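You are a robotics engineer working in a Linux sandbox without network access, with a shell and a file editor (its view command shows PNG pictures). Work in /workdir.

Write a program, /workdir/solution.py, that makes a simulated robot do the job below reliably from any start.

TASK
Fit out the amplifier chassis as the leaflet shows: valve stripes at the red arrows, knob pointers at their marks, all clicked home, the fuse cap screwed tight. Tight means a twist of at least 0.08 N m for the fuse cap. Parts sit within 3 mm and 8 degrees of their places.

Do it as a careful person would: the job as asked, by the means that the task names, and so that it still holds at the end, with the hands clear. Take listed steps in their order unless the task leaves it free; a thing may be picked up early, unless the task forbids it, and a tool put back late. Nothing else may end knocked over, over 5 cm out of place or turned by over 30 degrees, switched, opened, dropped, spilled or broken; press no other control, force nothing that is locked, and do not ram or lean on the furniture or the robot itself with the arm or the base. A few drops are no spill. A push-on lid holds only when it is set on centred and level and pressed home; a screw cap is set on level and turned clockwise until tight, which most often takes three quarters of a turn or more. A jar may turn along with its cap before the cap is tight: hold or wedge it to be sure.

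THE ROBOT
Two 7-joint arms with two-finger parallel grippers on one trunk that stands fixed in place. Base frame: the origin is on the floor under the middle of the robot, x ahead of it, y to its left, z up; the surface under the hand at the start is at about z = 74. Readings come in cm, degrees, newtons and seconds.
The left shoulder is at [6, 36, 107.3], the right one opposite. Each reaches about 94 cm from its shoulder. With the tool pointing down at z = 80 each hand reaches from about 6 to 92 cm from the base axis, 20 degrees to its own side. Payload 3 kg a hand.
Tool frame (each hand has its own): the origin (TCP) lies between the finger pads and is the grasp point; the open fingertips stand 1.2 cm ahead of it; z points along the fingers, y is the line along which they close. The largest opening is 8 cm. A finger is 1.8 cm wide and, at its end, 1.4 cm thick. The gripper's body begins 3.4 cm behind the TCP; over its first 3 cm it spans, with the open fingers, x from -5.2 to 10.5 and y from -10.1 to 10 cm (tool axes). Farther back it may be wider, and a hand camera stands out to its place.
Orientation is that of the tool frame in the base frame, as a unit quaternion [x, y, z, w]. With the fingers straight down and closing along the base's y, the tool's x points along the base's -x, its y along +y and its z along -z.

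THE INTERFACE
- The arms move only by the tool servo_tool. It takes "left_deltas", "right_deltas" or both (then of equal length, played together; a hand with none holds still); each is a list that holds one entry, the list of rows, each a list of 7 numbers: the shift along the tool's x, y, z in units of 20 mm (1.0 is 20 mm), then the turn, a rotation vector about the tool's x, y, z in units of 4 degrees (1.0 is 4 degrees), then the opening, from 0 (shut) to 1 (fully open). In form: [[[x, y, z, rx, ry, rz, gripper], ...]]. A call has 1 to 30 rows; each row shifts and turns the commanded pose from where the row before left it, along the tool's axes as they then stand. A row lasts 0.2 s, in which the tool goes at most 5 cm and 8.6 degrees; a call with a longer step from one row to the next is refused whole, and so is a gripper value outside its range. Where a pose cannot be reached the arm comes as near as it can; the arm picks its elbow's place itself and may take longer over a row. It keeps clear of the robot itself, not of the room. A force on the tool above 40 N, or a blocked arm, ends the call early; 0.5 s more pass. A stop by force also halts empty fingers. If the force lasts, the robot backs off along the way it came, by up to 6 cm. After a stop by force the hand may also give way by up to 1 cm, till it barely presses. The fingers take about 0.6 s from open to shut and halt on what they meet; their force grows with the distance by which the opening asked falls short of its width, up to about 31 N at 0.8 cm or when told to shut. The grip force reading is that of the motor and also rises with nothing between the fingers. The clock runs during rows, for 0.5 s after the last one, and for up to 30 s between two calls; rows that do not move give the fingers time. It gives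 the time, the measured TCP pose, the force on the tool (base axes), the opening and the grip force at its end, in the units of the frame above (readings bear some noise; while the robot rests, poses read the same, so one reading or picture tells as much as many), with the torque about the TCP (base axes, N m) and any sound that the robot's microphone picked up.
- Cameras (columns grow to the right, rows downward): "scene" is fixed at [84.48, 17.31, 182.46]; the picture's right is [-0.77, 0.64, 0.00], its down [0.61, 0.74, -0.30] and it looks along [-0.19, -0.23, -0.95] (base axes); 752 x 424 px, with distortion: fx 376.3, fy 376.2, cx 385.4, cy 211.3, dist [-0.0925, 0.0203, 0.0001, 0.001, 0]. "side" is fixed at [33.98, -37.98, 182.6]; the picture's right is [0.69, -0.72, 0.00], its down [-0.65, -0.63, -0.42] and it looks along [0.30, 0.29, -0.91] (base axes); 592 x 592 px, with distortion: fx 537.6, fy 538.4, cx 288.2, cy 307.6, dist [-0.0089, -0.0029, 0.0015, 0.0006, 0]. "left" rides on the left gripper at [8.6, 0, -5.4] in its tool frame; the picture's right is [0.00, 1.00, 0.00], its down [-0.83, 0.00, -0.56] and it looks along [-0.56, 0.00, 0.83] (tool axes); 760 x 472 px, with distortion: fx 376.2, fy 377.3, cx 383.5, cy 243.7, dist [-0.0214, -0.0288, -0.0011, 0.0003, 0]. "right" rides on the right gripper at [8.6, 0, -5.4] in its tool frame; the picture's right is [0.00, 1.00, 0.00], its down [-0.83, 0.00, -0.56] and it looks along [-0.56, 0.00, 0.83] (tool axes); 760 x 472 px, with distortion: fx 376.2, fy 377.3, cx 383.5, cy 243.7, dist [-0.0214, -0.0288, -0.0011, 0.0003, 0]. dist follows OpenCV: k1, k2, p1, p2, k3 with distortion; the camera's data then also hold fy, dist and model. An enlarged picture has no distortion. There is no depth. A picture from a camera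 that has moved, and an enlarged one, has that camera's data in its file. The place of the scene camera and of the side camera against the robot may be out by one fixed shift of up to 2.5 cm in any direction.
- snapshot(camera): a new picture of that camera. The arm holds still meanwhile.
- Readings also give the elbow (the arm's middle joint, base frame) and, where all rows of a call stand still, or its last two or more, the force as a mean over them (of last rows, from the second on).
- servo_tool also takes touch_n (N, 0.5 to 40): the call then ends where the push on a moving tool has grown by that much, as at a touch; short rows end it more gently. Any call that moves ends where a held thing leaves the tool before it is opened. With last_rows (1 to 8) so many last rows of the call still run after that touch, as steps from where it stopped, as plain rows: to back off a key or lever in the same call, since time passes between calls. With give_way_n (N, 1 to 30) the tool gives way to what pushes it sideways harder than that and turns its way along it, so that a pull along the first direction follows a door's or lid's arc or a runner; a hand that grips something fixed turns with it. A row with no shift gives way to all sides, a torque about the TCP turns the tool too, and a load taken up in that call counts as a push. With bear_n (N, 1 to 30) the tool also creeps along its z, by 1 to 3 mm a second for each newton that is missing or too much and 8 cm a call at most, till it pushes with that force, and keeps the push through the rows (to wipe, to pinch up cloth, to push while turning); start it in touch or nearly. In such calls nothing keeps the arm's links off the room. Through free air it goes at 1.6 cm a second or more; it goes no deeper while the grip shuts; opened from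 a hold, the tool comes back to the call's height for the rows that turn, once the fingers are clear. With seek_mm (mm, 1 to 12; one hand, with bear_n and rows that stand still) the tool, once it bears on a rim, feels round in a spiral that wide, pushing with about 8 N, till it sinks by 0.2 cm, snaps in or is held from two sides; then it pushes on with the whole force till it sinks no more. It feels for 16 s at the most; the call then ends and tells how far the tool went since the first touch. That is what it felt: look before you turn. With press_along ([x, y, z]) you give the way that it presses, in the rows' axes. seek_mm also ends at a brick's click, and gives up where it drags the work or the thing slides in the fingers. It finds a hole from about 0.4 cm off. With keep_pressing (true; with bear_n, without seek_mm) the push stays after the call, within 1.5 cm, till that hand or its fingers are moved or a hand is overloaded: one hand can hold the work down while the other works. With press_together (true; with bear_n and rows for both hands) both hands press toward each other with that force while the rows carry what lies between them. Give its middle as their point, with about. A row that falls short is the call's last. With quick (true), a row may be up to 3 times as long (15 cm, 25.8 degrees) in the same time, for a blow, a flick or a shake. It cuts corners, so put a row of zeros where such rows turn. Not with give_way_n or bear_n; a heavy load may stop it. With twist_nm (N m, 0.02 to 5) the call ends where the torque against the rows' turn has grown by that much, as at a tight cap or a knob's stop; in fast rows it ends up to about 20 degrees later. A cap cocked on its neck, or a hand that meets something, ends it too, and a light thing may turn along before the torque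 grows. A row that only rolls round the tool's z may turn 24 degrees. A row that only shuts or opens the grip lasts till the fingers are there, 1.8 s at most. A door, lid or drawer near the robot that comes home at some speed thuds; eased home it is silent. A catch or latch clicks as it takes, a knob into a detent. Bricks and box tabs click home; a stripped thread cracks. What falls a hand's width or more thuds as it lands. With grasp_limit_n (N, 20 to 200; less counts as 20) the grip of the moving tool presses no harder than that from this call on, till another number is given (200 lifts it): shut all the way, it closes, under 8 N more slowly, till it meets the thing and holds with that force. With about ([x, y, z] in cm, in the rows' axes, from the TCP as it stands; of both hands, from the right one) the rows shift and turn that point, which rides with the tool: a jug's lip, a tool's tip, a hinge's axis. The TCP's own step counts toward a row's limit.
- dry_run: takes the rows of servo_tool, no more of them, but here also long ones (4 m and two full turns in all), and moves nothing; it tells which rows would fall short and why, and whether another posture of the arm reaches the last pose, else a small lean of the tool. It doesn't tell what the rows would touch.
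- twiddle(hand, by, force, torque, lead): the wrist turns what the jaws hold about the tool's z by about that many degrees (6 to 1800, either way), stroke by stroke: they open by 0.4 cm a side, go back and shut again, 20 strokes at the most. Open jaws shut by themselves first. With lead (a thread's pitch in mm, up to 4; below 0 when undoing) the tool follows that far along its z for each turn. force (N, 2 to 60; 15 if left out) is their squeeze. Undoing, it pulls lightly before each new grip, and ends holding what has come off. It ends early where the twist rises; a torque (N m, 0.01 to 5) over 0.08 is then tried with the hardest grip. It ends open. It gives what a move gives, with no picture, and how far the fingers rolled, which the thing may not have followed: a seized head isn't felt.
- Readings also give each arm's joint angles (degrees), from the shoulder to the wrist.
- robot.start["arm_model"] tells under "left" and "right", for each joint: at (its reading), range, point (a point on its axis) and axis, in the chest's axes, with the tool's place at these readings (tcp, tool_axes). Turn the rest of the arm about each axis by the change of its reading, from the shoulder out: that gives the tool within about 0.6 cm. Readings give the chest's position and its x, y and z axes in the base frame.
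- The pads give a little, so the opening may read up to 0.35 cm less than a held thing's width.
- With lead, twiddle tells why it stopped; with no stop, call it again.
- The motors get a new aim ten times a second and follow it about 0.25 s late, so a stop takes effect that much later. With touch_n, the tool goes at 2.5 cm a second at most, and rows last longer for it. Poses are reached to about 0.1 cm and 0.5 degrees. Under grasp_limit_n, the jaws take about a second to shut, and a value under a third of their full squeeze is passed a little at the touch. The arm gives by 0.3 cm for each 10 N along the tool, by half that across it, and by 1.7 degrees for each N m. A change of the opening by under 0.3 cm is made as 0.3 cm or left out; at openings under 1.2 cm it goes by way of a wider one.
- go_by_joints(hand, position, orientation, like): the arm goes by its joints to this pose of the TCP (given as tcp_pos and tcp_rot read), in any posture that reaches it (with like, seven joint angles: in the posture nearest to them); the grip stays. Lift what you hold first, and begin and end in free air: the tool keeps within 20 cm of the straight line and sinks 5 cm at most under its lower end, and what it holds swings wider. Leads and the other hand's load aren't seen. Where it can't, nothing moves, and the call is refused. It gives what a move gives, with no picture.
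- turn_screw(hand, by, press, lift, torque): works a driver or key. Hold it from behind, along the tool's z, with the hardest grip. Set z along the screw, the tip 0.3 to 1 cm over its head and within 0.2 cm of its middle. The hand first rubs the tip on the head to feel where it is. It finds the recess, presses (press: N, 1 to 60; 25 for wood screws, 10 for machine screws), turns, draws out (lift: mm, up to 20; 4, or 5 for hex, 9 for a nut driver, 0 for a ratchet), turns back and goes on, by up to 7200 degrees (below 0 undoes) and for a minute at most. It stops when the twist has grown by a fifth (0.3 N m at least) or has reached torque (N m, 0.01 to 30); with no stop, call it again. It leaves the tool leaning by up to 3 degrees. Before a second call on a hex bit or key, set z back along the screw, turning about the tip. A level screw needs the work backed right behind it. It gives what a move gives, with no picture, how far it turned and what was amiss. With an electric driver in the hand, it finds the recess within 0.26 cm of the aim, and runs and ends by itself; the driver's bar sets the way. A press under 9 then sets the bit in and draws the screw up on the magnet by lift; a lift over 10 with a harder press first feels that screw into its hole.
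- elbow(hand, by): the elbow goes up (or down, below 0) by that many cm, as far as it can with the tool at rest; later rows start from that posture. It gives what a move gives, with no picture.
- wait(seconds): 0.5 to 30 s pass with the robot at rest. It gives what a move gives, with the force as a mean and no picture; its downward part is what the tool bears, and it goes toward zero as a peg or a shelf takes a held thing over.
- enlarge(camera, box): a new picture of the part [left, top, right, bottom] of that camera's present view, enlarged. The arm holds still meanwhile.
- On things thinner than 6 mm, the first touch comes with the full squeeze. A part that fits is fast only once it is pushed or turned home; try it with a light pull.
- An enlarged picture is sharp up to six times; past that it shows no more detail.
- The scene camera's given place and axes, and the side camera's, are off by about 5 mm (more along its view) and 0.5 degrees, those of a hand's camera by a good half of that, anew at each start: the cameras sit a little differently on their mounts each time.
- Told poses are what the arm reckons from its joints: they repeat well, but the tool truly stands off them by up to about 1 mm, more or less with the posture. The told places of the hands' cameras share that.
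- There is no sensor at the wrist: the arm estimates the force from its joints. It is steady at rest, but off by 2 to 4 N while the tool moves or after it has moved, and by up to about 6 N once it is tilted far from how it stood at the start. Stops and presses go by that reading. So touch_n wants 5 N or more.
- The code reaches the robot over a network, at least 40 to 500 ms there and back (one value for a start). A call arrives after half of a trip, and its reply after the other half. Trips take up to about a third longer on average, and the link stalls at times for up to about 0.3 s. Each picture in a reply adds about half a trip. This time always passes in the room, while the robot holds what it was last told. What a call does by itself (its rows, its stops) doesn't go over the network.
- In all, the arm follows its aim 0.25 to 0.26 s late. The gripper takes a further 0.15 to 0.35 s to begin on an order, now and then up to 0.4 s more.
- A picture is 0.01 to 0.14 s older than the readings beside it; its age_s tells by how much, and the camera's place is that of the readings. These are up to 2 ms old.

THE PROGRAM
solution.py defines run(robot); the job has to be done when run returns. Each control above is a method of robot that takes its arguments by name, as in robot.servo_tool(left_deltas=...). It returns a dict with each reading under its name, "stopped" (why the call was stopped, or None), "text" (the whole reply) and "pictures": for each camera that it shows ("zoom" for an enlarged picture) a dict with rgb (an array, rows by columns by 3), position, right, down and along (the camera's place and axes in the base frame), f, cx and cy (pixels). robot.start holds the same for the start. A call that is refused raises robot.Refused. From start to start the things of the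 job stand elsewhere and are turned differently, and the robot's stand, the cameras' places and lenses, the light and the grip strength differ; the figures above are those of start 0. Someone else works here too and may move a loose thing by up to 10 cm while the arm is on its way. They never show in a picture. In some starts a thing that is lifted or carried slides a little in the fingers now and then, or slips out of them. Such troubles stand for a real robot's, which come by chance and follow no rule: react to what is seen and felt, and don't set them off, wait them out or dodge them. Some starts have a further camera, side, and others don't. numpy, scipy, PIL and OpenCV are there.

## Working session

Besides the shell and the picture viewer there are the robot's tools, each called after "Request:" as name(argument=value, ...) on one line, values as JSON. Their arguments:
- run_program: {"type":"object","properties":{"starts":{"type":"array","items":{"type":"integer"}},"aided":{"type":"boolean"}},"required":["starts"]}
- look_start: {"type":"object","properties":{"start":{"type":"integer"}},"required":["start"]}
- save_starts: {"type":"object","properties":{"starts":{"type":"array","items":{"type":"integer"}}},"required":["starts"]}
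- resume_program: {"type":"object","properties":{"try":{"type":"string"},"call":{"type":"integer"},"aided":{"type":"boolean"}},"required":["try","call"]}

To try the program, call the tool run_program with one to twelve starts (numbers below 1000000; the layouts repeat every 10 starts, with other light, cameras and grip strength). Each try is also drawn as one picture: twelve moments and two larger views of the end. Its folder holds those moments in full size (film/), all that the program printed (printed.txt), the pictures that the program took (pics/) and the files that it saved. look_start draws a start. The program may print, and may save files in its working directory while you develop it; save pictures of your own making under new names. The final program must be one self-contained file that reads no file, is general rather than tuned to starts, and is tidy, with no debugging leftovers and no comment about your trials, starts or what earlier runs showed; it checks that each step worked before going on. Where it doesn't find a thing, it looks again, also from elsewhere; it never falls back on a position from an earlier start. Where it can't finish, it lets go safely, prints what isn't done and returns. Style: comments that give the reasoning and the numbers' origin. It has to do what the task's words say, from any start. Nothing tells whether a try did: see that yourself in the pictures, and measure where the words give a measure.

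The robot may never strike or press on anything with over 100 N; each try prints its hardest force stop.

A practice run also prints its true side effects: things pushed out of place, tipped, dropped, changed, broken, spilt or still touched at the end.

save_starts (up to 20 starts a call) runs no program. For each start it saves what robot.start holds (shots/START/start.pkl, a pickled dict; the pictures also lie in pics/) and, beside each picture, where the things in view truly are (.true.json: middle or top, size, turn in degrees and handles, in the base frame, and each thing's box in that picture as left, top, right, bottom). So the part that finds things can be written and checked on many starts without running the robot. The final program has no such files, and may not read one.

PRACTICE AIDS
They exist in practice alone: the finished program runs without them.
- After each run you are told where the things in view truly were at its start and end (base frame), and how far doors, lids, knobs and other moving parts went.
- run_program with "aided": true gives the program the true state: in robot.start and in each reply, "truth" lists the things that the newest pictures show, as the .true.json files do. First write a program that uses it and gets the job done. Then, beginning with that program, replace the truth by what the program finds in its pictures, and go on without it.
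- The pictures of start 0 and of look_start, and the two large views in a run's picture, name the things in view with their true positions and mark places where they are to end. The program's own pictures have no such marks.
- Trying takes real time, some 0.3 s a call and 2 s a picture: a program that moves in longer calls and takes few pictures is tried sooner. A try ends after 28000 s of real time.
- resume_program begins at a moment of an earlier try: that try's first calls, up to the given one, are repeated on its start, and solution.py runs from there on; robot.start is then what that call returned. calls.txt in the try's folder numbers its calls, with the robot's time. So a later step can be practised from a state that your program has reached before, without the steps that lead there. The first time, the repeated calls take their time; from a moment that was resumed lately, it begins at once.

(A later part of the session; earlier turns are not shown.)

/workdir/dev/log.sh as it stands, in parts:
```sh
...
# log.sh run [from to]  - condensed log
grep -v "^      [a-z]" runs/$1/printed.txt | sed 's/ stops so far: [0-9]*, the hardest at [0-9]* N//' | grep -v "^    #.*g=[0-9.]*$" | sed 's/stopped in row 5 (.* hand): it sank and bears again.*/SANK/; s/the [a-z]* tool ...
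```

```bash
cd /workdir; for s in 12 15; do echo "--- $s"; grep -E "^TRIAL|held #|Trouble|move #" runs/018_start$s/printed.txt | sed 's/| truth [a-z ]*/| /; s/  */ /g; s/ score [0-9.]*//; s/TRIAL [a-z]* [a-z]* /T /' | awk '/held/{h=$0; sub(/.*shift/,"",h); sub(/ at \[[^]]*\]/,"",h); next} {print $0, (/^T /? "<<" h:"")}' | cut -c1-220 | head -62; done
```

```text
--- 12
 move #94 right cost 39.9 lean 15/15 w 2.3 op 4.3 from [ 53.74 -33.51 75.64] to [47.56 -9.08 75.7 ]  
 move #110 right cost 25.2 lean 52/38 w 2.3 op 4.3 from [46.86 -7.66 75.72] to [46.59 12.68 76.32]  
 move #125 right cost 2.4 lean 0/0 w 2.3 op 4.3 from [46.42 13.22 75.59] to [64.22 11.96 81.28] SEAT  
T r d=(0.00,0.00,0) slant light 1.01 off [-0.07 0.05] F [-0.9, -0.6, 0.5] hard -0.15 snap True off [-0.09 -0.08] F [1.3, -1.7, 23.7] << [-0.01 0.01 -0.01] spin 0.5 | [64.3, 12.0, 83.0] tilt 0 yaw -90.0
T r d=(0.00,0.00,0) straight light 0.88 off [-0.07 0.01] F [-0.6, -0.5, 0.3] hard -0.26 snap False off [-0.05 0.08] F [-12.5, -9.0, 28.3] << [-0.01 0. -0.01] spin 0.0 | [64.2, 11.9, 83.2] tilt 0 yaw -92.0
T r d=(0.10,0.00,0) slant light 0.62 off [-0.11 0.06] F [-0.6, -0.5, 1.2] hard -0.14 snap False off [-0.06 0.15] F [-0.8, -0.4, -0.2] << [ 0. -0.02 0. ] spin 0.0 | [64.2, 12.0, 83.3] tilt 7 yaw -99.0
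T r d=(-0.10,0.00,0) slant light 0.61 off [0.14 0.15] F [2.3, 1.9, -0.8] hard -0.22 snap False off [0.12 0.13] F [6.8, 4.3, 16.5] << [-0. -0.01 0. ] spin 0.0 | [64.1, 11.9, 83.3] tilt 9 yaw -105.0
T r d=(0.00,0.10,0) slant light 0.66 off [0.01 0.04] F [0.2, -1.2, 0.6] hard 0.49 snap False off [0.06 0.06] F [0.1, -0.4, 0.0] << [ 0. -0.01 0. ] spin 0.0 | [64.1, 11.9, 83.4] tilt 6 yaw -105.0
T r d=(0.00,-0.10,0) slant light 0.36 off [-0.03 0.14] F [-0.9, 0.4, 1.7] hard -0.09 snap False off [-0.18 0.11] F [-6.3, -0.4, 27.4] << [0. 0.01 0. ] spin -0.0 | [64.0, 11.9, 83.5] tilt 18 yaw -103.0
Trouble: the chassis isn't where it was. 
 move #267 right cost 2.9 lean 0/0 w 2.3 op 4.3 from [50.17 9.32 75.59] to [63.48 11.53 81.26] SEAT  
T r d=(0.00,0.00,0) slant light 0.16 off [-0.03 0.09] F [-1.0, -0.4, -0.7] hard -0.16 snap True off [-0.07 0.08] F [-7.8, -5.8, 24.1] << [ 0.01 -0.01 0.01] spin -1.6 | [63.5, 11.5, 82.9] tilt 0 yaw -88.0
T r d=(0.00,0.00,0) straight light -0.06 off [-0. 0.06] F [-1.8, -0.9, 1.8] hard -0.17 snap True off [-0.05 0.06] F [-12.6, -8.4, 27.9] << [-0. -0.01 -0. ] spin 0.0 | [63.5, 11.6, 83.0] tilt 0 yaw -85.0
T r d=(0.10,0.00,0) slant light 0.83 off [-0.04 0.02] F [-2.7, -0.2, 0.5] hard -0.17 snap True off [-0.12 0.08] F [-6.3, -1.7, 27.6] << [-0. 0.02 -0.01] spin -0.0 | [63.5, 11.5, 83.1] tilt 0 yaw -85.0
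T r d=(-0.10,0.00,0) slant light -0.03 off [0.09 0.05] F [-1.1, -1.9, 6.6] hard -0.17 snap True off [0.04 0.02] F [-2.7, -4.2, 30.3] << [-0.01 -0.01 -0.01] spin -0.0 | [63.6, 11.3, 83.2] tilt 0 yaw -85.0
T r d=(0.00,0.10,0) slant light 0.93 off [0.07 0.03] F [-0.5, -1.4, 0.5] hard 0.94 snap False off [-0.01 -0.02] F [0.2, -1.6, 0.7] << [-0. -0. -0.01] spin -0.0 | [63.4, 11.4, 83.1] tilt 0 yaw -84.0
T r d=(0.00,-0.10,0) slant light 0.94 off [0.01 0.03] F [-0.3, -0.6, 1.2] hard 0.94 snap False off [0.04 0.04] F [0.7, -1.0, 4.3] << [-0.01 0. -0.02] spin -0.0 | [63.5, 11.6, 83.1] tilt 0 yaw -84.0
T r d=(0.20,0.00,0) slant light 0.96 off [-0.01 0.01] F [-1.7, -1.2, 0.4] hard 0.96 snap False off [0.02 0.03] F [-1.4, -1.9, 2.8] << [-0.02 -0. -0.03] spin 0.0 | [63.4, 11.4, 83.0] tilt 1 yaw -84.0
T r d=(-0.20,0.00,0) slant light 0.81 off [-0.03 -0.06] F [-0.8, -1.2, 0.6] hard -0.09 snap True off [-0.05 -0.12] F [-5.9, -7.7, 25.2] << [-0.02 -0.01 -0.02] spin 0.0 | [63.5, 11.5, 83.0] tilt 0 yaw -84.0
T r d=(0.00,0.20,0) slant light 1.03 off [ 0.02 -0. ] F [0.2, -0.9, 0.7] hard 1.02 snap False off [-0. 0.01] F [-0.6, -1.0, 2.1] << [-0.01 0.01 -0.02] spin 0.0 | [63.4, 11.6, 83.0] tilt 0 yaw -84.0
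T r d=(0.00,-0.20,0) slant light 1.06 off [-0.06 0.08] F [0.2, -1.6, 1.3] hard 1.06 snap False off [-0.03 0.03] F [-0.3, -2.6, 3.6] << [-0.01 -0.01 -0.02] spin 3.3 | [63.3, 11.6, 82.9] tilt 1 yaw -84.0
T r d=(0.32,0.00,0) slant light 1.07 off [0.01 0.03] F [0.2, -1.4, 1.1] hard 1.07 snap False off [-0.02 -0. ] F [0.0, -1.6, 2.3] << [-0.02 -0.01 -0.02] spin 1.2 | [63.5, 11.6, 83.0] tilt 0 yaw -87.0
T r d=(-0.32,0.00,0) slant light 1.07 off [-0.04 -0.01] F [-0.2, -2.2, 1.5] hard 1.07 snap False off [-0.02 -0.01] F [-0.7, -2.7, 2.5] << [-0. -0. -0.01] spin -0.5 | [63.6, 11.5, 82.9] tilt 1 yaw -89.0
T r d=(0.00,0.32,0) slant light 1.06 off [0.04 0. ] F [0.0, -0.1, -0.3] hard 1.05 snap False off [-0.03 -0.02] F [-2.4, -1.0, 4.2] << [-0.01 0.01 -0.01] spin 0.0 | [63.5, 11.6, 83.0] tilt 0 yaw -88.0
T r d=(0.00,-0.32,0) slant light 1.08 off [0.05 0.04] F [-0.5, -1.3, -0.1] hard 1.08 snap False off [0.03 0.07] F [0.3, -0.8, 0.3] << [-0.01 0.01 -0.01] spin 0.4 | [63.4, 11.6, 83.0] tilt 0 yaw -88.0
T r d=(0.00,0.00,4) slant light 1.03 off [-0. 0.] F [-1.8, -1.3, 1.5] hard 1.04 snap False off [0.03 0.02] F [-0.8, -2.1, 0.7] << [ 0.01 -0.01 0.02] spin -0.6 | [63.4, 11.6, 82.9] tilt 0 yaw -84.0
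T r d=(0.00,0.00,-4) slant light 1.07 off [0. 0.14] F [-1.6, -1.8, 0.6] hard 1.05 snap False off [-0.03 0.04] F [-0.5, -1.8, 0.4] << [ 0. -0. 0.] spin 0.4 | [63.4, 11.6, 83.0] tilt 1 yaw -92.0
T r d=(0.00,0.00,8) slant light 1.04 off [0.02 0.04] F [-2.1, -2.2, 0.4] hard 1.04 snap False off [0.04 0.05] F [-1.0, -1.3, 1.1] << [-0. 0.02 -0. ] spin -0.9 | [63.5, 11.6, 83.0] tilt 1 yaw -80.0
T r d=(0.00,0.00,-8) slant light 1.05 off [-0.02 0.12] F [-0.6, -1.1, 0.6] hard 1.05 snap False off [-0.02 0.1 ] F [-1.2, -1.3, 0.3] << [-0. -0.02 -0. ] spin 0.8 | [63.4, 11.6, 82.9] tilt 1 yaw -95.0
T r d=(0.00,0.00,14) slant light 1.08 off [0.03 0.04] F [0.0, -2.4, 1.0] hard 1.08 snap False off [0. 0.06] F [-0.1, -1.9, 3.1] << [ 0. -0.01 0. ] spin -0.6 | [63.4, 11.6, 83.0] tilt 0 yaw -74.0
T r d=(0.00,0.00,-14) slant light 1.08 off [ 0.07 -0.03] F [-0.3, -1.5, 0.9] hard 1.08 snap False off [0.08 0.01] F [0.5, -1.1, 3.7] << [-0.01 0.01 -0.01] spin 1.2 | [63.4, 11.6, 83.0] tilt 0 yaw -101.0
T r d=(0.20,0.10,0) seek light 1.07 off [ 0.09 -0.02] F [-0.4, -1.4, 0.5] hard 1.08 snap False off [ 0.31 -0.25] F [-0.7, -2.5, 2.2] << [-0. -0.01 -0. ] spin 0.4 | [63.4, 11.6, 83.0] tilt 0 yaw -89.0
T r d=(-0.20,-0.10,0) seek light 1.08 off [-0.03 0.01] F [0.9, -2.1, 0.4] hard -0.01 snap True off [-0.21 -0.24] F [-0.6, -1.4, 1.8] << [-0. 0.01 -0.01] spin -0.7 | [63.4, 11.6, 82.9] tilt 1 yaw -89.0
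T r d=(0.00,0.00,0) straight light 1.08 off [ 0.02 -0.02] F [-0.8, -1.2, -1.4] hard 1.08 snap False off [0.04 0.01] F [-1.2, -1.9, 1.4] << [-0. -0.01 -0. ] spin -0.2 | [63.4, 11.6, 82.9] tilt 0 yaw -89.0
T r d=(0.10,0.00,0) straight light 1.06 off [0.06 0. ] F [0.3, -1.9, 0.6] hard 1.06 snap False off [0.11 0.03] F [-0.7, -3.0, 2.8] << [0.01 0. 0.02] spin 0.0 | [63.4, 11.6, 82.9] tilt 0 yaw -88.0
T r d=(-0.10,0.00,0) straight light 1.07 off [0.03 0.05] F [-1.0, -1.4, -0.1] hard 1.06 snap False off [0.11 0.11] F [-1.8, -1.6, 3.3] << [-0.01 0. -0.01] spin -0.6 | [63.5, 11.6, 82.8] tilt 0 yaw -88.0
Trouble: the red knob didn't go into its seat. 
Trouble: there is no room to put down the red knob. 
Trouble: there is no room to put down the red knob. 
Trouble: there is no room to put down the red knob. 
--- 15
 move #88 left cost 3.9 lean 8/7 w 2.3 op 4.3 from [56.86 51.33 76.29] to [64.16 11.3 81.19] SEAT  
T l d=(0.00,0.00,0) slant light 0.94 off [0.01 0.08] F [1.1, 0.7, 0.8] hard -0.02 snap True off [-0.03 0.13] F [2.5, 0.8, 1.1] << [-0.02 -0.01 -0.03] spin -0.0 | [64.3, 11.2, 83.0] tilt 0 yaw -90.0
T l d=(0.00,0.00,0) straight light 1.05 off [ 0.02 -0.01] F [1.7, 0.9, 0.3] hard 0.17 snap False off [ 0.24 -0.41] F [-3.1, 0.6, 5.1] << [-0.01 -0.02 -0.02] spin -0.0 | [64.1, 11.3, 82.9] tilt 0 yaw -90.0
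T l d=(0.10,0.00,0) slant light 1.08 off [ 0.1 -0.05] F [2.4, -2.2, 1.5] hard 0.18 snap False off [ 0.07 -0.41] F [-0.4, -0.1, 3.9] << [-0. 0.01 -0. ] spin -0.0 | [64.2, 11.1, 83.3] tilt 49 yaw -97.0
T l d=(-0.10,0.00,0) slant light 1.11 off [-0.01 -0.12] F [2.2, -2.1, 1.2] hard 0.18 snap False off [ 0.29 -0.4 ] F [1.1, -1.5, 1.4] << [ 0. -0.01 0. ] spin -0.0 | [64.3, 11.2, 83.3] tilt 49 yaw -97.0
T l d=(0.00,0.10,0) slant light 1.25 off [-0.03 0.03] F [1.9, 0.5, 1.4] hard None snap False off [-0.03 0.03] F [1.9, 0.5, 1.4] << [0. 0.01 0. ] spin 0.0 | [64.2, 11.1, 83.2] tilt 49 yaw -96.0
T l d=(0.00,-0.10,0) slant light 1.01 off [ 0.03 -0.06] F [0.9, -0.7, 1.2] hard 0.17 snap False off [ 0.2 -0.27] F [2.9, -4.6, 32.4] << [0. 0.01 0. ] spin -0.0 | [64.3, 11.3, 83.3] tilt 48 yaw -96.0
T l d=(0.20,0.00,0) slant light 0.87 off [ 0.08 -0.12] F [2.9, -1.3, 1.7] hard 0.16 snap False off [-0.03 -0.36] F [1.1, 0.2, 2.1] << [ 0. -0. 0.] spin 0.0 | [64.2, 11.2, 83.3] tilt 46 yaw -95.0
T l d=(-0.20,0.00,0) slant light 1.02 off [ 0.02 -0.11] F [1.5, -1.9, 0.6] hard 0.17 snap False off [ 0.3 -0.31] F [0.8, -0.1, 1.6] << [-0. -0.01 -0. ] spin 0.0 | [64.3, 11.1, 83.3] tilt 47 yaw -95.0
T l d=(0.00,0.20,0) slant light 1.24 off [0.02 0.02] F [1.6, -0.1, 1.0] hard 0.88 snap False off [ 0.14 -0.27] F [2.4, -0.4, 0.6] << [-0. 0. -0.] spin -0.0 | [64.2, 11.1, 83.3] tilt 47 yaw -95.0
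T l d=(0.00,-0.20,0) slant light 0.65 off [ 0.05 -0.09] F [0.2, -1.3, -0.6] hard 0.17 snap False off [ 0.14 -0.04] F [3.2, -3.3, 0.3] << [-0. 0.01 0. ] spin -0.0 | [64.4, 11.1, 83.3] tilt 45 yaw -95.0
T l d=(0.32,0.00,0) slant light 0.77 off [ 0.05 -0.02] F [1.4, -0.4, 1.4] hard 0.36 snap False off [ 0.21 -0.36] F [2.2, -0.6, 1.6] << [-0. -0.01 0. ] spin -0.0 | [64.2, 11.0, 83.3] tilt 46 yaw -95.0
T l d=(-0.32,0.00,0) slant light 1.03 off [ 0.04 -0.09] F [2.0, -2.4, 0.8] hard 0.13 snap False off [ 0.41 -0.31] F [2.9, -1.2, -0.2] << [-0. -0. -0.] spin 0.0 | [64.3, 11.1, 83.3] tilt 49 yaw -96.0
T l d=(0.00,0.32,0) slant light 1.20 off [-0.02 0. ] F [0.8, -0.6, 0.3] hard 1.2 snap False off [-0. 0.01] F [1.1, 1.5, 1.1] << [-0. 0. -0.] spin 0.0 | [64.3, 11.1, 83.3] tilt 49 yaw -97.0
T l d=(0.00,-0.32,0) slant light 0.14 off [ 0.12 -0.01] F [4.1, 0.3, -0.6] hard 0.12 snap False off [ 0.13 -0.01] F [2.6, -0.4, 0.6] << [-0. -0. -0.] spin -0.0 | [64.2, 11.1, 83.3] tilt 49 yaw -97.0
T l d=(0.00,0.00,4) slant light 0.95 off [ 0.06 -0.01] F [1.3, 0.6, 0.9] hard 0.13 snap False off [ 0.14 -0.24] F [0.4, -1.3, 2.1] << [ 0. -0. 0.] spin -0.0 | [64.2, 11.1, 83.3] tilt 50 yaw -93.0
T l d=(0.00,0.00,-4) slant light 1.00 off [-0.01 -0.02] F [2.2, -1.8, 1.6] hard 0.1 snap False off [ 0.04 -0.31] F [-1.5, -7.2, 32.0] << [-0. 0. -0.] spin 0.0 | [64.2, 11.1, 83.4] tilt 50 yaw -101.0
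T l d=(0.00,0.00,8) slant light 0.79 off [ 0.09 -0.12] F [1.6, -1.1, 0.7] hard 0.19 snap False off [ 0.16 -0.2 ] F [2.1, -1.2, 2.1] << [-0. -0. -0.] spin 0.0 | [64.3, 11.0, 83.3] tilt 47 yaw -86.0
T l d=(0.00,0.00,-8) slant light 0.82 off [-0.02 -0.09] F [2.6, -2.7, 1.4] hard 0.16 snap False off [-0.02 -0.22] F [-2.3, -1.2, 3.6] << [ 0. -0. 0.] spin 0.0 | [64.2, 11.1, 83.3] tilt 46 yaw -102.0
T l d=(0.00,0.00,14) slant light 0.59 off [ 0.12 -0.17] F [3.8, -3.2, -2.3] hard 0.16 snap False off [ 0.15 -0.14] F [4.0, -2.0, 0.9] << [0. 0. 0.] spin -0.0 | [64.3, 11.1, 83.3] tilt 46 yaw -81.0
T l d=(0.00,0.00,-14) slant light 0.78 off [ 0.04 -0.07] F [1.4, -1.2, 1.7] hard 0.17 snap False off [-0.03 -0.21] F [0.1, -3.7, 2.7] << [ 0. -0.01 0. ] spin 0.0 | [64.2, 11.1, 83.3] tilt 45 yaw -107.0
T l d=(0.20,0.10,0) seek light 0.72 off [ 0.06 -0.08] F [3.0, -2.4, 1.4] hard 0.12 snap False off [ 0.03 -0.51] F [-0.3, 0.1, 3.6] << [ 0. -0.01 0.01] spin -0.0 | [64.3, 11.1, 83.3] tilt 46 yaw -94.0
T l d=(-0.20,-0.10,0) seek light 0.61 off [ 0. -0.19] F [1.9, -1.7, 0.3] hard -0.0 snap False off [ 0.29 -0.24] F [2.0, -0.1, 2.0] << [ 0. 0.01 -0. ] spin -0.0 | [64.4, 11.1, 83.4] tilt 49 yaw -94.0
T l d=(0.00,0.00,0) straight light 0.78 off [ 0.05 -0.12] F [2.6, -2.8, 1.1] hard 0.02 snap False off [ 0.11 -0.3 ] F [-1.4, -0.3, 3.8] << [0. 0. 0.] spin 0.0 | [64.3, 11.0, 83.4] tilt 53 yaw -95.0
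T l d=(0.10,0.00,0) straight light 0.73 off [ 0.08 -0.09] F [2.2, -2.3, 0.3] hard 0.06 snap False off [ 0.07 -0.27] F [1.0, -3.6, 2.1] << [0. 0. 0.01] spin 0.0 | [64.4, 10.9, 83.3] tilt 54 yaw -96.0
T l d=(-0.10,0.00,0) straight light 0.82 off [ 0.12 -0.11] F [2.9, -2.3, 0.5] hard -0.02 snap False off [ 0.23 -0.3 ] F [-1.9, -1.7, 3.4] << [0. 0.01 0.01] spin 0.0 | [64.3, 11.2, 83.3] tilt 55 yaw -96.0
Trouble: the green knob didn't go into its seat. 
 move #319 right cost 2.2 lean 0/0 w 2.3 op 4.3 from [48.72 6.88 75.49] to [64.05 11.51 81.19] SEAT  
T r d=(0.00,0.00,0) slant light 0.15 off [0.07 0.06] F [-1.6, 0.6, 1.2] hard 0.04 snap True off [-0. 0.03] F [-9.2, -6.8, 28.5] << [0. 0.02 0.01] spin 0.0 | [64.0, 11.5, 83.0] tilt 0 yaw -90.0
T r d=(0.00,0.00,0) straight light 0.16 off [0.01 0.05] F [-2.4, 0.5, 0.4] hard 0.02 snap True off [-0.02 0.06] F [-3.3, 0.0, 2.5] << [-0. -0.01 0. ] spin -0.0 | [64.0, 11.6, 82.9] tilt 0 yaw -90.0
T r d=(0.10,0.00,0) slant light 0.97 off [-0.05 0.06] F [-2.9, 0.6, -0.8] hard 0.03 snap True off [-0.11 0.07] F [-11.3, 1.5, 30.0] << [-0. -0. 0.] spin 0.0 | [64.0, 11.6, 82.9] tilt 0 yaw -90.0
T r d=(-0.10,0.00,0) slant light 0.18 off [0.03 0.02] F [-2.0, 1.0, 1.0] hard 0.03 snap True off [0.07 0.01] F [-5.8, -0.1, 27.0] << [0. 0.01 0.01] spin -0.0 | [64.0, 11.6, 82.9] tilt 1 yaw -92.0
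T r d=(0.00,0.10,0) slant light 1.05 off [-0.04 0. ] F [-1.2, 0.5, 0.1] hard -0.0 snap True off [-0.12 -0.1 ] F [-2.2, 0.3, 3.2] << [0. 0.01 0. ] spin 0.0 | [64.1, 11.6, 82.9] tilt 0 yaw -93.0
T r d=(0.00,-0.10,0) slant light 0.96 off [0. 0.04] F [-2.8, 1.1, 1.2] hard -0.01 snap True off [-0.1 0.06] F [-10.8, -4.7, 30.1] << [-0.01 0. -0.01] spin 0.0 | [63.8, 11.6, 82.9] tilt 0 yaw -93.0
T r d=(0.20,0.00,0) slant light 1.09 off [0.01 0.01] F [-2.0, 0.6, -0.5] hard 1.05 snap False off [0.04 0. ] F [-1.2, 1.6, 1.0] << [-0.01 -0. -0.01] spin 0.0 | [64.1, 11.7, 83.0] tilt 0 yaw -94.0
T r d=(-0.20,0.00,0) slant light 0.10 off [ 0.06 -0.02] F [-2.6, 0.7, 1.1] hard -0.01 snap True off [ 0.02 -0.05] F [-9.4, -4.2, 28.1] << [-0. 0. 0.] spin -0.0 | [64.2, 11.6, 82.9] tilt 1 yaw -94.0
T r d=(0.00,0.20,0) slant light 1.06 off [ 0.05 -0.05] F [-1.7, 1.0, 1.6] hard 0.92 snap False off [0. 0.02] F [-3.6, -0.7, 3.1] << [-0. -0. -0.] spin 0.0 | [63.9, 11.5, 83.1] tilt 1 yaw -96.0
T r d=(0.00,-0.20,0) slant light 1.00 off [ 0.03 -0.03] F [-2.4, 1.2, 0.3] hard 0.99 snap False off [-0.02 -0.01] F [-2.7, 1.0, 4.4] << [-0.01 0.02 -0.01] spin 0.0 | [64.0, 11.8, 83.0] tilt 8 yaw -100.0
T r d=(0.32,0.00,0) slant light 0.96 off [-0.05 0.06] F [-2.4, 1.2, 1.8] hard 0.96 snap False off [0. 0.05] F [-2.6, 0.4, 3.1] << [-0. 0.02 -0. ] spin -0.0 | [64.1, 11.6, 83.1] tilt 9 yaw -101.0
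T r d=(-0.32,0.00,0) slant light 0.08 off [ 0.06 -0.03] F [-1.4, 1.1, 2.3] hard -0.1 snap False off [ 0.1 -0.05] F [-5.2, -4.2, 26.6] << [-0.01 0.02 -0.01] spin 0.0 | [64.1, 11.6, 83.2] tilt 8 yaw -101.0
T r d=(0.00,0.32,0) slant light 0.99 off [ 0.04 -0.05] F [-1.8, -0.4, 0.3] hard 0.95 snap False off [0.1 0. ] F [-3.1, -0.5, 2.7] << [-0. 0.01 -0.01] spin 0.0 | [64.1, 11.7, 83.1] tilt 7 yaw -102.0
T r d=(0.00,-0.32,0) slant light 1.07 off [0.01 0. ] F [-2.4, 0.3, 1.6] hard 1.06 snap False off [ 0.01 -0.01] F [-1.9, -0.2, 2.3] << [-0.01 -0.01 -0.02] spin 0.0 | [64.1, 11.7, 83.1] tilt 8 yaw -103.0
T r d=(0.00,0.00,4) slant light 1.05 off [0.04 0.02] F [-1.5, -0.1, 2.5] hard 1.05 snap False off [0.04 0.03] F [-2.8, -0.6, 3.2] << [-0.02 0. -0.02] spin 0.0 | [64.1, 11.7, 83.0] tilt 8 yaw -99.0
T r d=(0.00,0.00,-4) slant light 1.06 off [ 0.03 -0.01] F [-1.4, 0.4, 1.3] hard 1.05 snap False off [ 0.04 -0.01] F [-2.5, -0.4, 3.7] << [-0.01 -0.01 -0.02] spin 0.0 | [64.1, 11.6, 83.0] tilt 7 yaw -106.0
T r d=(0.00,0.00,8) slant light 1.07 off [-0.04 0.02] F [-2.5, 0.0, 0.9] hard 1.07 snap False off [-0.03 0.02] F [-2.4, -0.6, 1.4] << [-0.01 -0. -0.01] spin 0.0 | [64.1, 11.6, 83.0] tilt 7 yaw -95.0
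T r d=(0.00,0.00,-8) slant light 1.08 off [-0.01 0.01] F [-2.2, 0.6, 1.2] hard 1.08 snap False off [0.02 0.04] F [-1.0, 0.9, 1.0] << [-0.01 -0.04 -0.01] spin 0.0 | [64.1, 11.6, 82.9] tilt 7 yaw -110.0
T r d=(0.00,0.00,14) slant light 1.10 off [ 0.03 -0.05] F [-3.4, 0.3, 0.8] hard 1.09 snap False off [ 0.06 -0.04] F [-1.9, -0.3, 1.5] << [-0. 0.01 -0. ] spin 0.0 | [64.0, 11.7, 83.0] tilt 7 yaw -88.0
T r d=(0.00,0.00,-14) slant light 1.09 off [ 0.02 -0.01] F [-1.5, -0.1, 0.5] hard 1.06 snap False off [-0.05 0.05] F [-2.9, 1.5, 0.5] << [-0.01 -0. -0.01] spin 0.0 | [64.1, 11.6, 83.0] tilt 7 yaw -116.0
T r d=(0.20,0.10,0) seek light 1.11 off [ 0.03 -0.04] F [-2.1, 0.6, 0.7] hard 0.13 snap False off [-0.43 -0.07] F [-2.5, 1.8, 3.7] << [-0.01 -0.03 -0.01] spin 0.0 | [64.1, 11.6, 83.0] tilt 7 yaw -103.0
T r d=(-0.20,-0.10,0) seek light 0.99 off [0.04 0.07] F [-1.4, 1.1, 0.9] hard 0.15 snap False off [-0. 0.12] F [-2.5, 0.9, 3.3] << [-0.01 -0.01 -0.01] spin 0.0 | [63.9, 11.6, 82.8] tilt 6 yaw -103.0
T r d=(0.00,0.00,0) straight light 1.08 off [0.02 0.08] F [-2.0, 1.1, -0.1] hard 1.09 snap False off [0.07 0.13] F [-2.9, 0.8, 2.3] << [-0.01 -0.01 -0.01] spin 0.0 | [63.9, 11.6, 82.8] tilt 7 yaw -103.0
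T r d=(0.10,0.00,0) straight light 1.13 off [ 0. -0.04] F [-1.9, 0.5, 1.7] hard 1.13 snap False off [0.03 0. ] F [-3.2, -0.4, 3.1] << [-0.01 0.02 -0.01] spin 0.0 | [64.0, 11.5, 82.9] tilt 7 yaw -103.0
T r d=(-0.10,0.00,0) straight light 1.14 off [ 0.02 -0.02] F [-1.6, 0.7, 1.2] hard 1.15 snap False off [ 0.1 -0. ] F [-1.1, -0.2, 4.6] << [-0. -0.01 0. ] spin 0.0 | [64.1, 11.5, 82.8] tilt 7 yaw -103.0
Trouble: the green knob didn't go into its seat. 
 move #557 right cost 1.9 lean 0/0 w 2.3 op 4.3 from [49.56 11.19 75.49] to [63.88 11.51 81.19] SEAT  
T r d=(0.00,0.00,0) slant light 0.15 off [ 0.06 -0.02] F [-2.3, 1.1, 1.4] hard 0.04 snap True off [ 0.04 -0.05] F [-9.8, -7.8, 29.5] << [-0. 0.02 -0. ] spin -0.0 | [63.8, 11.7, 82.9] tilt 0 yaw -90.0
T r d=(0.00,0.00,0) straight light 0.98 off [ 0.02 -0.02] F [-2.7, 0.8, -0.4] hard 0.75 snap False off [0.01 0.01] F [-2.3, 0.5, -0.4] << [-0. -0.01 0. ] spin 0.0 | [63.8, 11.5, 83.0] tilt 1 yaw -91.0
T r d=(0.10,0.00,0) slant light 1.02 off [-0.04 0.02] F [-1.2, 0.8, 0.3] hard 0.73 snap False off [-0.12 0.04] F [-3.5, 0.8, 0.2] << [-0. -0. -0.] spin -0.0 | [63.8, 11.5, 83.0] tilt 2 yaw -91.0
T r d=(-0.10,0.00,0) slant light 0.14 off [ 0.02 -0.03] F [-1.9, 0.6, 0.5] hard -0.08 snap False off [ 0.03 -0.05] F [-8.4, -6.5, 28.4] << [-0.01 0.02 -0.02] spin -0.0 | [63.9, 11.6, 83.2] tilt 9 yaw -94.0
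T r d=(0.00,0.10,0) slant light 0.94 off [ 0.03 -0.02] F [-2.1, 2.1, -0.1] hard 0.89 snap False off [-0.06 0. ] F [-5.1, -0.5, 1.8] << [-0.01 0.02 -0.02] spin 0.0 | [63.9, 11.5, 83.1] tilt 8 yaw -94.0
T r d=(0.00,-0.10,0) slant light 1.04 off [-0.02 -0.05] F [-2.0, 2.2, 1.3] hard 1.04 snap False off [ 0. -0.03] F [-1.9, -0.1, 4.5] << [-0.01 -0. -0.01] spin 0.0 | [63.9, 11.8, 83.1] tilt 8 yaw -94.0
T r d=(0.20,0.00,0) slant light 1.03 off [ 0.04 -0.01] F [-2.2, 0.4, 0.7] hard 1.03 snap False off [ 0.05 -0. ] F [-2.8, 0.5, 3.1] << [-0. -0.01 -0. ] spin 0.0 | [63.9, 11.4, 83.0] tilt 8 yaw -94.0
```

```bash
cd /workdir; cat > dev/trials.sh <<'EOF'
grep -E "^TRIAL|held #|Trouble|move #|chassis #" runs/$1/printed.txt | sed 's/| truth [a-z ]*/| /; s/  */ /g; s/ score [0-9.]*//; s/TRIAL \([a-z]*\) \([a-z]* \)\?\([lr]\) /T \1 \3 /; s/array//' | awk '/held/{h=$0; sub(/.*shift/,"",h); sub(/ spin [^ ]* at \[[^]]*\]/,"",h); sub(/\[[^]]*\]/,"",h); next} /chassis #/{c=$0; sub(/.* n [0-9]* /,"",c); next} {print $0, (/^T /? "<<" h c:"")}' | sed 's/ off \[[^]]*\] F \[[^]]*\] hard/ hard/; s/snap True/SNAP/; s/snap False//; s/, /,/g; s/0\.\([0-9]\)/.\1/g' | cut -c1-200
EOF
for s in 10 14; do echo "--- $s"; bash dev/trials.sh 018_start$s | head -${N:-48}; done
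```

```text
--- 10
 move #91 left cost 1.1 lean 0/0 w 2.0 op 4.0 from [66. 36.01 79.81] to [64.66 11.48 84.18] SEAT  
T small l d=(.00,.00,0) slant light .68 hard -.14 SNAP off [-.06 .06] F [-7.8,4.2,31.4] <<  | [64.8,11.4,84.2] tilt 0 yaw -15.0(([.02,.02,.01]),.88)
T small l d=(.00,.00,0) straight light .68 hard -.09 SNAP off [ .08 -.02] F [-1.1,-.5,4.2] <<  | [64.7,11.4,84.3] tilt 1 yaw -149.0(([ .03,-.01,.02]),.88)
T small l d=(.10,.00,0) slant light .55 hard -.09 SNAP off [-0. -.02] F [-.4,-1.4,4.5] <<  | [64.7,11.4,84.3] tilt 3 yaw -15.0(([-.03,-0. ,0. ]),.88)
T small l d=(-.10,.00,0) slant light .55 hard -.14 SNAP off [.07 .04] F [-.6,1.1,2.4] <<  | [64.7,11.5,84.3] tilt 2 yaw -149.0(([.01,.02,0. ]),.88)
T small l d=(.00,.10,0) slant light .55 hard -.13 SNAP off [ .03 -.07] F [-8.6,1.3,32.2] <<  | [64.6,11.5,84.3] tilt 1 yaw -149.0(([.01,.01,.01]),.88)
T small l d=(.00,-.10,0) slant light .56 hard -.14 SNAP off [-0. .15] F [-7.5,4.7,32.9] <<  | [64.7,11.4,84.4] tilt 1 yaw -148.0(([-0. ,-.02,.01]),.88)
T small l d=(.20,.00,0) slant light .52 hard -.1 SNAP off [-.12 -.01] F [-.5,2.1,5.9] <<  | [64.8,11.4,84.3] tilt 1 yaw -148.0(([-.01,-0. ,.01]),.88)
T small l d=(-.20,.00,0) slant light .55 hard -.16 SNAP off [.19 .01] F [-1.5,2.4,27.7] <<  | [64.8,11.5,84.3] tilt 2 yaw -148.0(([ .02,-0. ,.01]),.88)
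T small l d=(.00,.20,0) slant light .63 hard -.17 SNAP off [ .01 -.13] F [-9.2,-1.0,33.0] <<  | [64.8,11.4,84.4] tilt 2 yaw -146.0(([-.01,-.03,.01]),.88)
T small l d=(.00,-.20,0) slant light .55 hard -.19 SNAP off [.02 .22] F [-8.2,3.2,3.1] <<  | [64.8,11.4,84.3] tilt 1 yaw -145.0(([-.01,.04,-.01]),.88)
T small l d=(.32,.00,0) slant light .56 hard .55  off [ .05 -.05] F [-.2,.9,.6] <<  | [64.7,11.4,84.5] tilt 1 yaw -145.0(([ .03,-0. ,0. ]),.88)
T small l d=(-.32,.00,0) slant light .57 hard .56  off [ .02 -.02] F [-.3,-.3,2.3] <<  | [64.7,11.4,84.4] tilt 1 yaw -145.0(([ .01,-.01,-.01]),.88)
T small l d=(.00,.32,0) slant light .53 hard .51  off [ .02 -.05] F [.3,-.5,1.8] <<  | [64.8,11.4,84.5] tilt 1 yaw -145.0(([-0. ,0. ,.01]),.88)
T small l d=(.00,-.32,0) slant light .54 hard .53  off [ .06 -.02] F [.0,.6,2.3] <<  | [64.7,11.4,84.4] tilt 2 yaw -144.0(([0. ,0. ,.01]),.88)
T small l d=(.20,.10,0) seek light .53 hard .02  off [-.21 -.42] F [2.0,-.6,.3] <<  | [64.7,11.5,84.4] tilt 4 yaw -144.0(([ .01,-.01,.01]),.88)
T small l d=(-.20,-.10,0) seek light .53 hard -.17 SNAP off [.25 .02] F [2.0,-.9,.6] <<  | [64.7,11.4,84.4] tilt 2 yaw -143.0(([-.01,-.02,.02]),.88)
T small l d=(.00,.00,0) straight light .47 hard -.19 SNAP off [ .09 -0. ] F [-1.2,3.3,31.9] <<  | [64.8,11.4,84.3] tilt 2 yaw -143.0(([-0. ,.01,.01]),.87)
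T small l d=(.10,.00,0) straight light .69 hard -.14 SNAP off [ 0. -.01] F [-.8,.1,4.7] <<  | [64.7,11.4,84.4] tilt 1 yaw -143.0(([.04,0. ,0. ]),.88)
T small l d=(-.10,.00,0) straight light .54 hard -.18 SNAP off [ .17 -.01] F [-6.8,3.4,29.7] <<  | [64.8,11.5,84.3] tilt 2 yaw -143.0(([-.02,0. ,0. ]),.88)
 move #230 right cost 3.0 lean 0/0 w 2.8 op 4.8 from [ 76.45 -31. 79.13] to [64.71 11.47 83.78] SEAT  
T screenin r d=(.00,.00,0) slant light .07 hard -.07 SNAP off [.03 .01] F [-4.9,-2.9,28.4] <<  | [64.7,11.5,89.9] tilt 0 yaw -89.0(([-.02,-.05,0. ]),.84)
T screenin r d=(.00,.00,0) straight light .83 hard .72  off [.03 .08] F [-3.7,-1.1,3.3] <<  | [64.8,11.6,89.9] tilt 1 yaw -88.0(([-.07,-.02,0. ]),.57)
T screenin r d=(.10,.00,0) slant light .77 hard .67  off [-.06 .02] F [-4.8,-2.8,3.7] <<  | [64.7,11.6,89.7] tilt 2 yaw -86.0(([-.04,.01,-0. ]),.6)
T screenin r d=(-.10,.00,0) slant light .71 hard .64  off [-.07 .03] F [-.6,-1.4,2.2] <<  | [64.8,11.6,9.0] tilt 2 yaw -86.0(([-.01,.02,-0. ]),.61)
T screenin r d=(.00,.10,0) slant light .63 hard .52  off [-.07 .03] F [-5.2,-4.0,3.3] <<  | [64.6,11.6,9.1] tilt 1 yaw -86.0(([-0.,0.,-0.]),.57)
T screenin r d=(.00,-.10,0) slant light .54 hard .36  off [ .18 -.05] F [-3.5,-3.1,34.1] <<  | [64.8,11.5,9.2] tilt 1 yaw -85.0(([-0.,-0.,-0.]),.56)
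T screenin r d=(.20,.00,0) slant light .45 hard .36  off [-.07 -.04] F [-4.1,-2.1,3.9] <<  | [64.8,11.6,9.3] tilt 4 yaw -85.0(([-.01,0. ,0. ]),.58)
T screenin r d=(-.20,.00,0) slant light .42 hard .27  off [-.08 .06] F [-.1,.8,.9] <<  | [64.9,11.6,9.4] tilt 4 yaw -85.0(([.02,0. ,0. ]),.57)
T screenin r d=(.00,.20,0) slant light .27 hard .21  off [-.04 -.07] F [-8.5,-6.7,3.5] <<  | [64.5,11.6,9.4] tilt 1 yaw -86.0(([ 0. ,-.02,0. ]),.58)
T screenin r d=(.00,-.20,0) slant light .22 hard .14  off [ .1 -.08] F [-3.0,-2.9,31.8] <<  | [64.8,11.6,9.4] tilt 1 yaw -86.0(([-.05,-.06,.01]),.85)
T screenin r d=(.32,.00,0) slant light .23 hard .18  off [-.08 -.09] F [-5.0,-1.2,31.7] <<  | [64.8,11.6,9.5] tilt 3 yaw -85.0(([-.13,-.1 ,.01]),.83)
T screenin r d=(-.32,.00,0) slant light .27 hard .11  off [-.14 .09] F [-8.3,-5.1,3.7] <<  | [64.8,11.6,9.6] tilt 4 yaw -85.0(([-.07,-.07,0. ]),.82)
T screenin r d=(.00,.32,0) slant light .12 hard .01  off [ .02 -.08] F [-9.8,-8.3,31.9] <<  | [64.8,11.6,9.6] tilt 1 yaw -86.0(([-.04,-.03,.01]),.84)
T screenin r d=(.00,-.32,0) slant light .09 hard -.02  off [ .11 -.06] F [-2.7,-2.3,3.0] <<  | [64.8,11.5,9.7] tilt 1 yaw -85.0(([.01,.03,0. ]),.85)
T screenin r d=(.20,.10,0) seek light .37 hard -.83 SNAP off [-.41 -.36] F [-2.6,1.0,1.9] <<  | [64.8,11.5,9.7] tilt 4 yaw -85.0(([-.01,.01,0. ]),.84)
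T screenin r d=(-.20,-.10,0) seek light -.66 hard -.85 SNAP off [-.11 -.02] F [-3.7,-1.6,2.6] <<  | [64.8,11.5,9.7] tilt 2 yaw -85.0(([-.08,-.05,0. ]),.84)
T screenin r d=(.00,.00,0) straight light .03 hard -.06  off [ .03 -.04] F [-9.9,-8.4,29.3] <<  | [64.7,11.5,9.6] tilt 1 yaw -85.0(([-.12,-.09,.01]),.86)
T screenin r d=(.10,.00,0) straight light .03 hard -.09  off [-.05 .06] F [-13.1,-8.6,29.5] <<  | [64.7,11.6,9.8] tilt 2 yaw -85.0(([-.07,-.04,.01]),.84)
T screenin r d=(-.10,.00,0) straight light -.02 hard -.07  off [-.04 .05] F [-1.3,-8.9,28.1] <<  | [64.7,11.6,9.8] tilt 2 yaw -85.0(([-.03,-.02,0. ]),.85)
Trouble: the screening can didn't go into its seat. 
 move #484 left cost 2.0 lean 7/7 w 2.8 op 4.8 from [58.14 2.27 8.14] to [64.28 11.21 84.78] SEAT  
T screenin l d=(.00,.00,0) slant light .84 hard .77  off [ .02 -.04] F [.3,-.9,.2] <<  | [64.3,11.2,89.9] tilt 1 yaw -142.0(([.05,.07,.01]),.69)
T screenin l d=(.00,.00,0) straight light .08 hard -.07 SNAP off [.01 .14] F [.2,1.3,.2] <<  | [64.3,11.3,89.9] tilt 2 yaw -143.0(([ .15,.1 ,-.01]),.88)
T screenin l d=(.10,.00,0) slant light .11 hard -.04 SNAP off [-.02 .11] F [-6.4,5.2,3.4] <<  | [64.5,11.2,89.9] tilt 0 yaw -143.0(([ .11,.12,-.01]),.88)
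T screenin l d=(-.10,.00,0) slant light .82 hard .81  off [.03 .08] F [2.2,-.1,.3] <<  | [64.4,11.3,89.9] tilt 0 yaw -143.0(([.06,.04,0. ]),.89)
T screenin l d=(.00,.10,0) slant light .80 hard .82  off [ .02 -.04] F [-.7,.5,1.8] <<  | [64.1,11.2,89.9] tilt 1 yaw -143.0(([ .05,.02,-0. ]),.88)
T screenin l d=(.00,-.10,0) slant light .82 hard .81  off [ .08 -.03] F [1.6,2.6,3.9] <<  | [64.2,11.3,9.0] tilt 1 yaw -143.0(([.01,.01,0. ]),.88)
--- 14
 move #88 left cost 1.0 lean 0/0 w 2.0 op 4.0 from [75.88 12.03 79.61] to [74.64 1.52 84.02] SEAT  
T small l d=(.00,.00,0) slant light .70 hard -.14 SNAP off [.01 .13] F [-.9,1.5,21.7] <<  | [74.7,1.3,84.4] tilt 1 yaw 17.0(([-.02,.06,-.02]),.85)
T small l d=(.00,.00,0) straight light .59 hard -.18 SNAP off [ .07 -0. ] F [-8.0,6.4,29.5] <<  | [74.7,1.3,84.3] tilt 1 yaw 169.0(([-.01,.04,0. ]),.83)
T small l d=(.10,.00,0) slant light .67 hard -.12 SNAP off [-.09 .07] F [-5.3,2.3,24.4] <<  | [74.7,1.3,84.3] tilt 2 yaw 169.0(([ .01,.01,-.01]),.84)
T small l d=(-.10,.00,0) slant light .55 hard -.12 SNAP off [.06 .13] F [-3.0,3.3,27.4] <<  | [74.7,1.3,84.4] tilt 1 yaw 169.0(([ .02,-.02,-.01]),.84)
T small l d=(.00,.10,0) slant light .67 hard -.14 SNAP off [-.03 .02] F [-2.9,-.6,24.5] <<  | [74.5,1.4,84.5] tilt 1 yaw 169.0(([-0. ,.02,-0. ]),.86)
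T small l d=(.00,-.10,0) slant light .57 hard .57  off [.2 .08] F [1.5,1.3,3.1] <<  | [74.6,1.3,84.3] tilt 0 yaw 169.0(([-.01,-0. ,-0. ]),.85)
T small l d=(.20,.00,0) slant light .58 hard .57  off [ .09 -.04] F [1.8,.4,1.1] <<  | [74.7,1.2,84.3] tilt 0 yaw 169.0(([ .01,-.01,-0. ]),.83)
T small l d=(-.20,.00,0) slant light .57 hard -.14 SNAP off [.12 .11] F [4.0,2.1,24.2] <<  | [74.9,1.3,84.3] tilt 1 yaw 169.0(([ .01,-.02,-0. ]),.84)
T small l d=(.00,.20,0) slant light .55 hard -.16 SNAP off [-.04 -.05] F [-2.5,-.5,25.9] <<  | [74.7,1.3,84.4] tilt 1 yaw 169.0(([.01,.01,0. ]),.85)
T small l d=(.00,-.20,0) slant light .55 hard .53  off [.08 .02] F [.4,.2,3.2] <<  | [74.7,1.3,84.4] tilt 2 yaw 169.0(([-0.,-0.,0.]),.84)
T small l d=(.32,.00,0) slant light .59 hard .55  off [ .1 -.04] F [1.7,.2,2.2] <<  | [74.7,1.1,84.3] tilt 2 yaw 169.0(([ 0. ,-.01,-0. ]),.83)
T small l d=(-.32,.00,0) slant light .54 hard .52  off [ .04 -.02] F [1.0,1.0,3.2] <<  | [74.7,1.4,84.4] tilt 0 yaw 169.0(([-.02,-.02,0. ]),.83)
T small l d=(.00,.32,0) slant light .48 hard -.21 SNAP off [-.02 -.09] F [.5,-2.2,23.8] <<  | [74.7,1.3,84.4] tilt 1 yaw 169.0(([ .01,.02,-.01]),.84)
T small l d=(.00,-.32,0) slant light .52 hard .49  off [.11 0. ] F [.8,1.2,2.7] <<  | [74.7,1.3,84.4] tilt 3 yaw 169.0(([-.01,.02,0. ]),.85)
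T small l d=(.20,.10,0) seek light .51 hard -.25 SNAP off [-.14 .05] F [-2.8,1.4,4.7] <<  | [74.7,1.2,84.5] tilt 3 yaw 169.0(([ .01,-.01,-.01]),.83)
T small l d=(-.20,-.10,0) seek light .48 hard -.28 SNAP off [.21 .14] F [-.1,.5,1.1] <<  | [74.8,1.5,84.4] tilt 1 yaw 169.0(([0. ,.01,0. ]),.85)
T small l d=(.00,.00,0) straight light .42 hard -.27 SNAP off [.05 .04] F [-6.2,5.9,27.0] <<  | [74.8,1.5,84.5] tilt 0 yaw 169.0(([-0. ,-.02,0. ]),.84)
T small l d=(.10,.00,0) straight light .55 hard -.25 SNAP off [-.01 -0. ] F [-1.4,6.7,25.6] <<  | [74.7,1.4,84.5] tilt 0 yaw 169.0(([ .01,0. ,-0. ]),.84)
T small l d=(-.10,.00,0) straight light .42 hard -.25 SNAP off [ .1 -.01] F [-7.9,5.6,27.6] <<  | [74.6,1.4,84.5] tilt 1 yaw 168.0(([ .02,-0. ,-.01]),.85)
 move #229 right cost 5.6 lean 15/15 w 2.8 op 4.8 from [ 86.43 -47.9 79.91] to [74.66 1.57 84.62] SEAT  
Trouble: the screening can slipped out of the fingers. 
 move #248 right cost 5.6 lean 15/15 w 2.8 op 4.8 from [ 86.42 -47.84 79.91] to [74.66 1.57 84.62] SEAT  
T screenin r d=(.00,.00,0) slant light 1.22 hard .4 SNAP off [-.01 .04] F [2.7,-1.3,32.2] <<  | [74.6,1.6,89.0] tilt 1 yaw -85.0(([-.05,-.09,.03]),.89)
T screenin r d=(.00,.00,0) straight light 5.86 hard None  off [-.07 .01] F [1.9,-.8,2.6] <<  | [74.8,1.5,89.4] tilt 0 yaw -85.0(([-.1 ,-.04,-.02]),.66)
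T screenin r d=(.10,.00,0) slant light 5.84 hard None  off [-.06 .03] F [.2,-.8,1.2] <<  | [74.7,1.4,89.3] tilt 0 yaw -85.0(([-.15,-.05,-0. ]),.87)
T screenin r d=(-.10,.00,0) slant light 1.31 hard None  off [-.07 -.06] F [.1,-2.1,2.3] <<  | [74.8,1.4,89.4] tilt 0 yaw -85.0(([-.13,-.02,-.01]),.88)
T screenin r d=(.00,.10,0) slant light 2.83 hard None  off [-.05 -.05] F [-1.1,-2.3,-.6] <<  | [74.6,1.5,89.3] tilt 1 yaw -85.0(([-.09,-.03,0. ]),.89)
T screenin r d=(.00,-.10,0) slant light 1.29 hard None  off [-.09 -.02] F [-3.5,-.9,3.6] <<  | [74.6,1.6,89.4] tilt 1 yaw -84.0(([-.05,.01,-0. ]),.89)
T screenin r d=(.20,.00,0) slant light 1.22 hard .14  off [ .12 -.3 ] F [-.8,-.6,3.1] <<  | [74.7,1.4,89.5] tilt 2 yaw -84.0(([-.03,-.01,.01]),.87)
T screenin r d=(-.20,.00,0) slant light 3.97 hard None  off [ .08 -.01] F [3.7,-2.3,2.0] <<  | [74.4,1.6,9.0] tilt 11 yaw -86.0(([-.03,.02,0. ]),.87)
T screenin r d=(.00,.20,0) slant light .91 hard .63  off [ .02 -.22] F [.2,-4.2,-.1] <<  | [74.4,1.6,89.9] tilt 10 yaw -86.0(([-.03,-.01,0. ]),.87)
T screenin r d=(.00,-.20,0) slant light -.22 hard -.28  off [-.09 .02] F [-6.5,-5.7,29.5] <<  | [74.5,1.6,9.4] tilt 5 yaw -86.0(([ .04,-.01,.02]),.89)
T screenin r d=(.32,.00,0) slant light .50 hard .36  off [ .25 -.04] F [.7,-5.4,32.1] <<  | [74.6,1.5,9.2] tilt 5 yaw -85.0(([-.01,.03,.01]),.89)
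T screenin r d=(-.32,.00,0) slant light 3.57 hard None  off [.09 .01] F [3.8,-.6,1.9] <<  | [74.3,1.5,9.2] tilt 10 yaw -85.0(([0. ,0. ,.01]),.89)
T screenin r d=(.00,.32,0) slant light .57 hard -.44  off [ .08 -.37] F [-1.7,-3.5,4.3] <<  | [74.4,1.5,9.2] tilt 10 yaw -86.0(([ .01,-.01,.01]),.89)
T screenin r d=(.00,-.32,0) slant light .37 hard .36  off [-0. .05] F [-.1,-2.1,31.8] <<  | [74.5,1.5,9.5] tilt 8 yaw -86.0(([0. ,.02,.01]),.89)
T screenin r d=(.20,.10,0) seek light .22 hard -.52  off [-.22 -.2 ] F [-1.6,-2.7,5.8] <<  | [74.6,1.5,9.5] tilt 6 yaw -85.0(([-.01,-.02,.01]),.88)
T screenin r d=(-.20,-.10,0) seek light .32 hard -.53  off [ .26 -.08] F [-.2,-.8,5.9] <<  | [74.4,1.4,9.5] tilt 5 yaw -85.0(([.02,.01,.01]),.89)
T screenin r d=(.00,.00,0) straight light .31 hard .23  off [.04 .11] F [-6.1,-6.0,3.8] <<  | [74.6,1.5,9.5] tilt 7 yaw -85.0(([-.01,-.01,.01]),.89)
T screenin r d=(.10,.00,0) straight light .15 hard .09  off [.12 .05] F [-3.2,-3.8,26.7] <<  | [74.6,1.5,9.5] tilt 6 yaw -86.0(([-.01,0. ,.01]),.89)
T screenin r d=(-.10,.00,0) straight light .29 hard .18  off [.15 .08] F [-3.1,-3.4,3.3] <<  | [74.4,1.5,9.5] tilt 7 yaw -85.0(([.01,.02,.01]),.89)
 move #460 left cost 2.5 lean 7/7 w 2.8 op 4.8 from [74.12 1.46 83.62] to [74.3 1.45 83.62] SEAT  
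```

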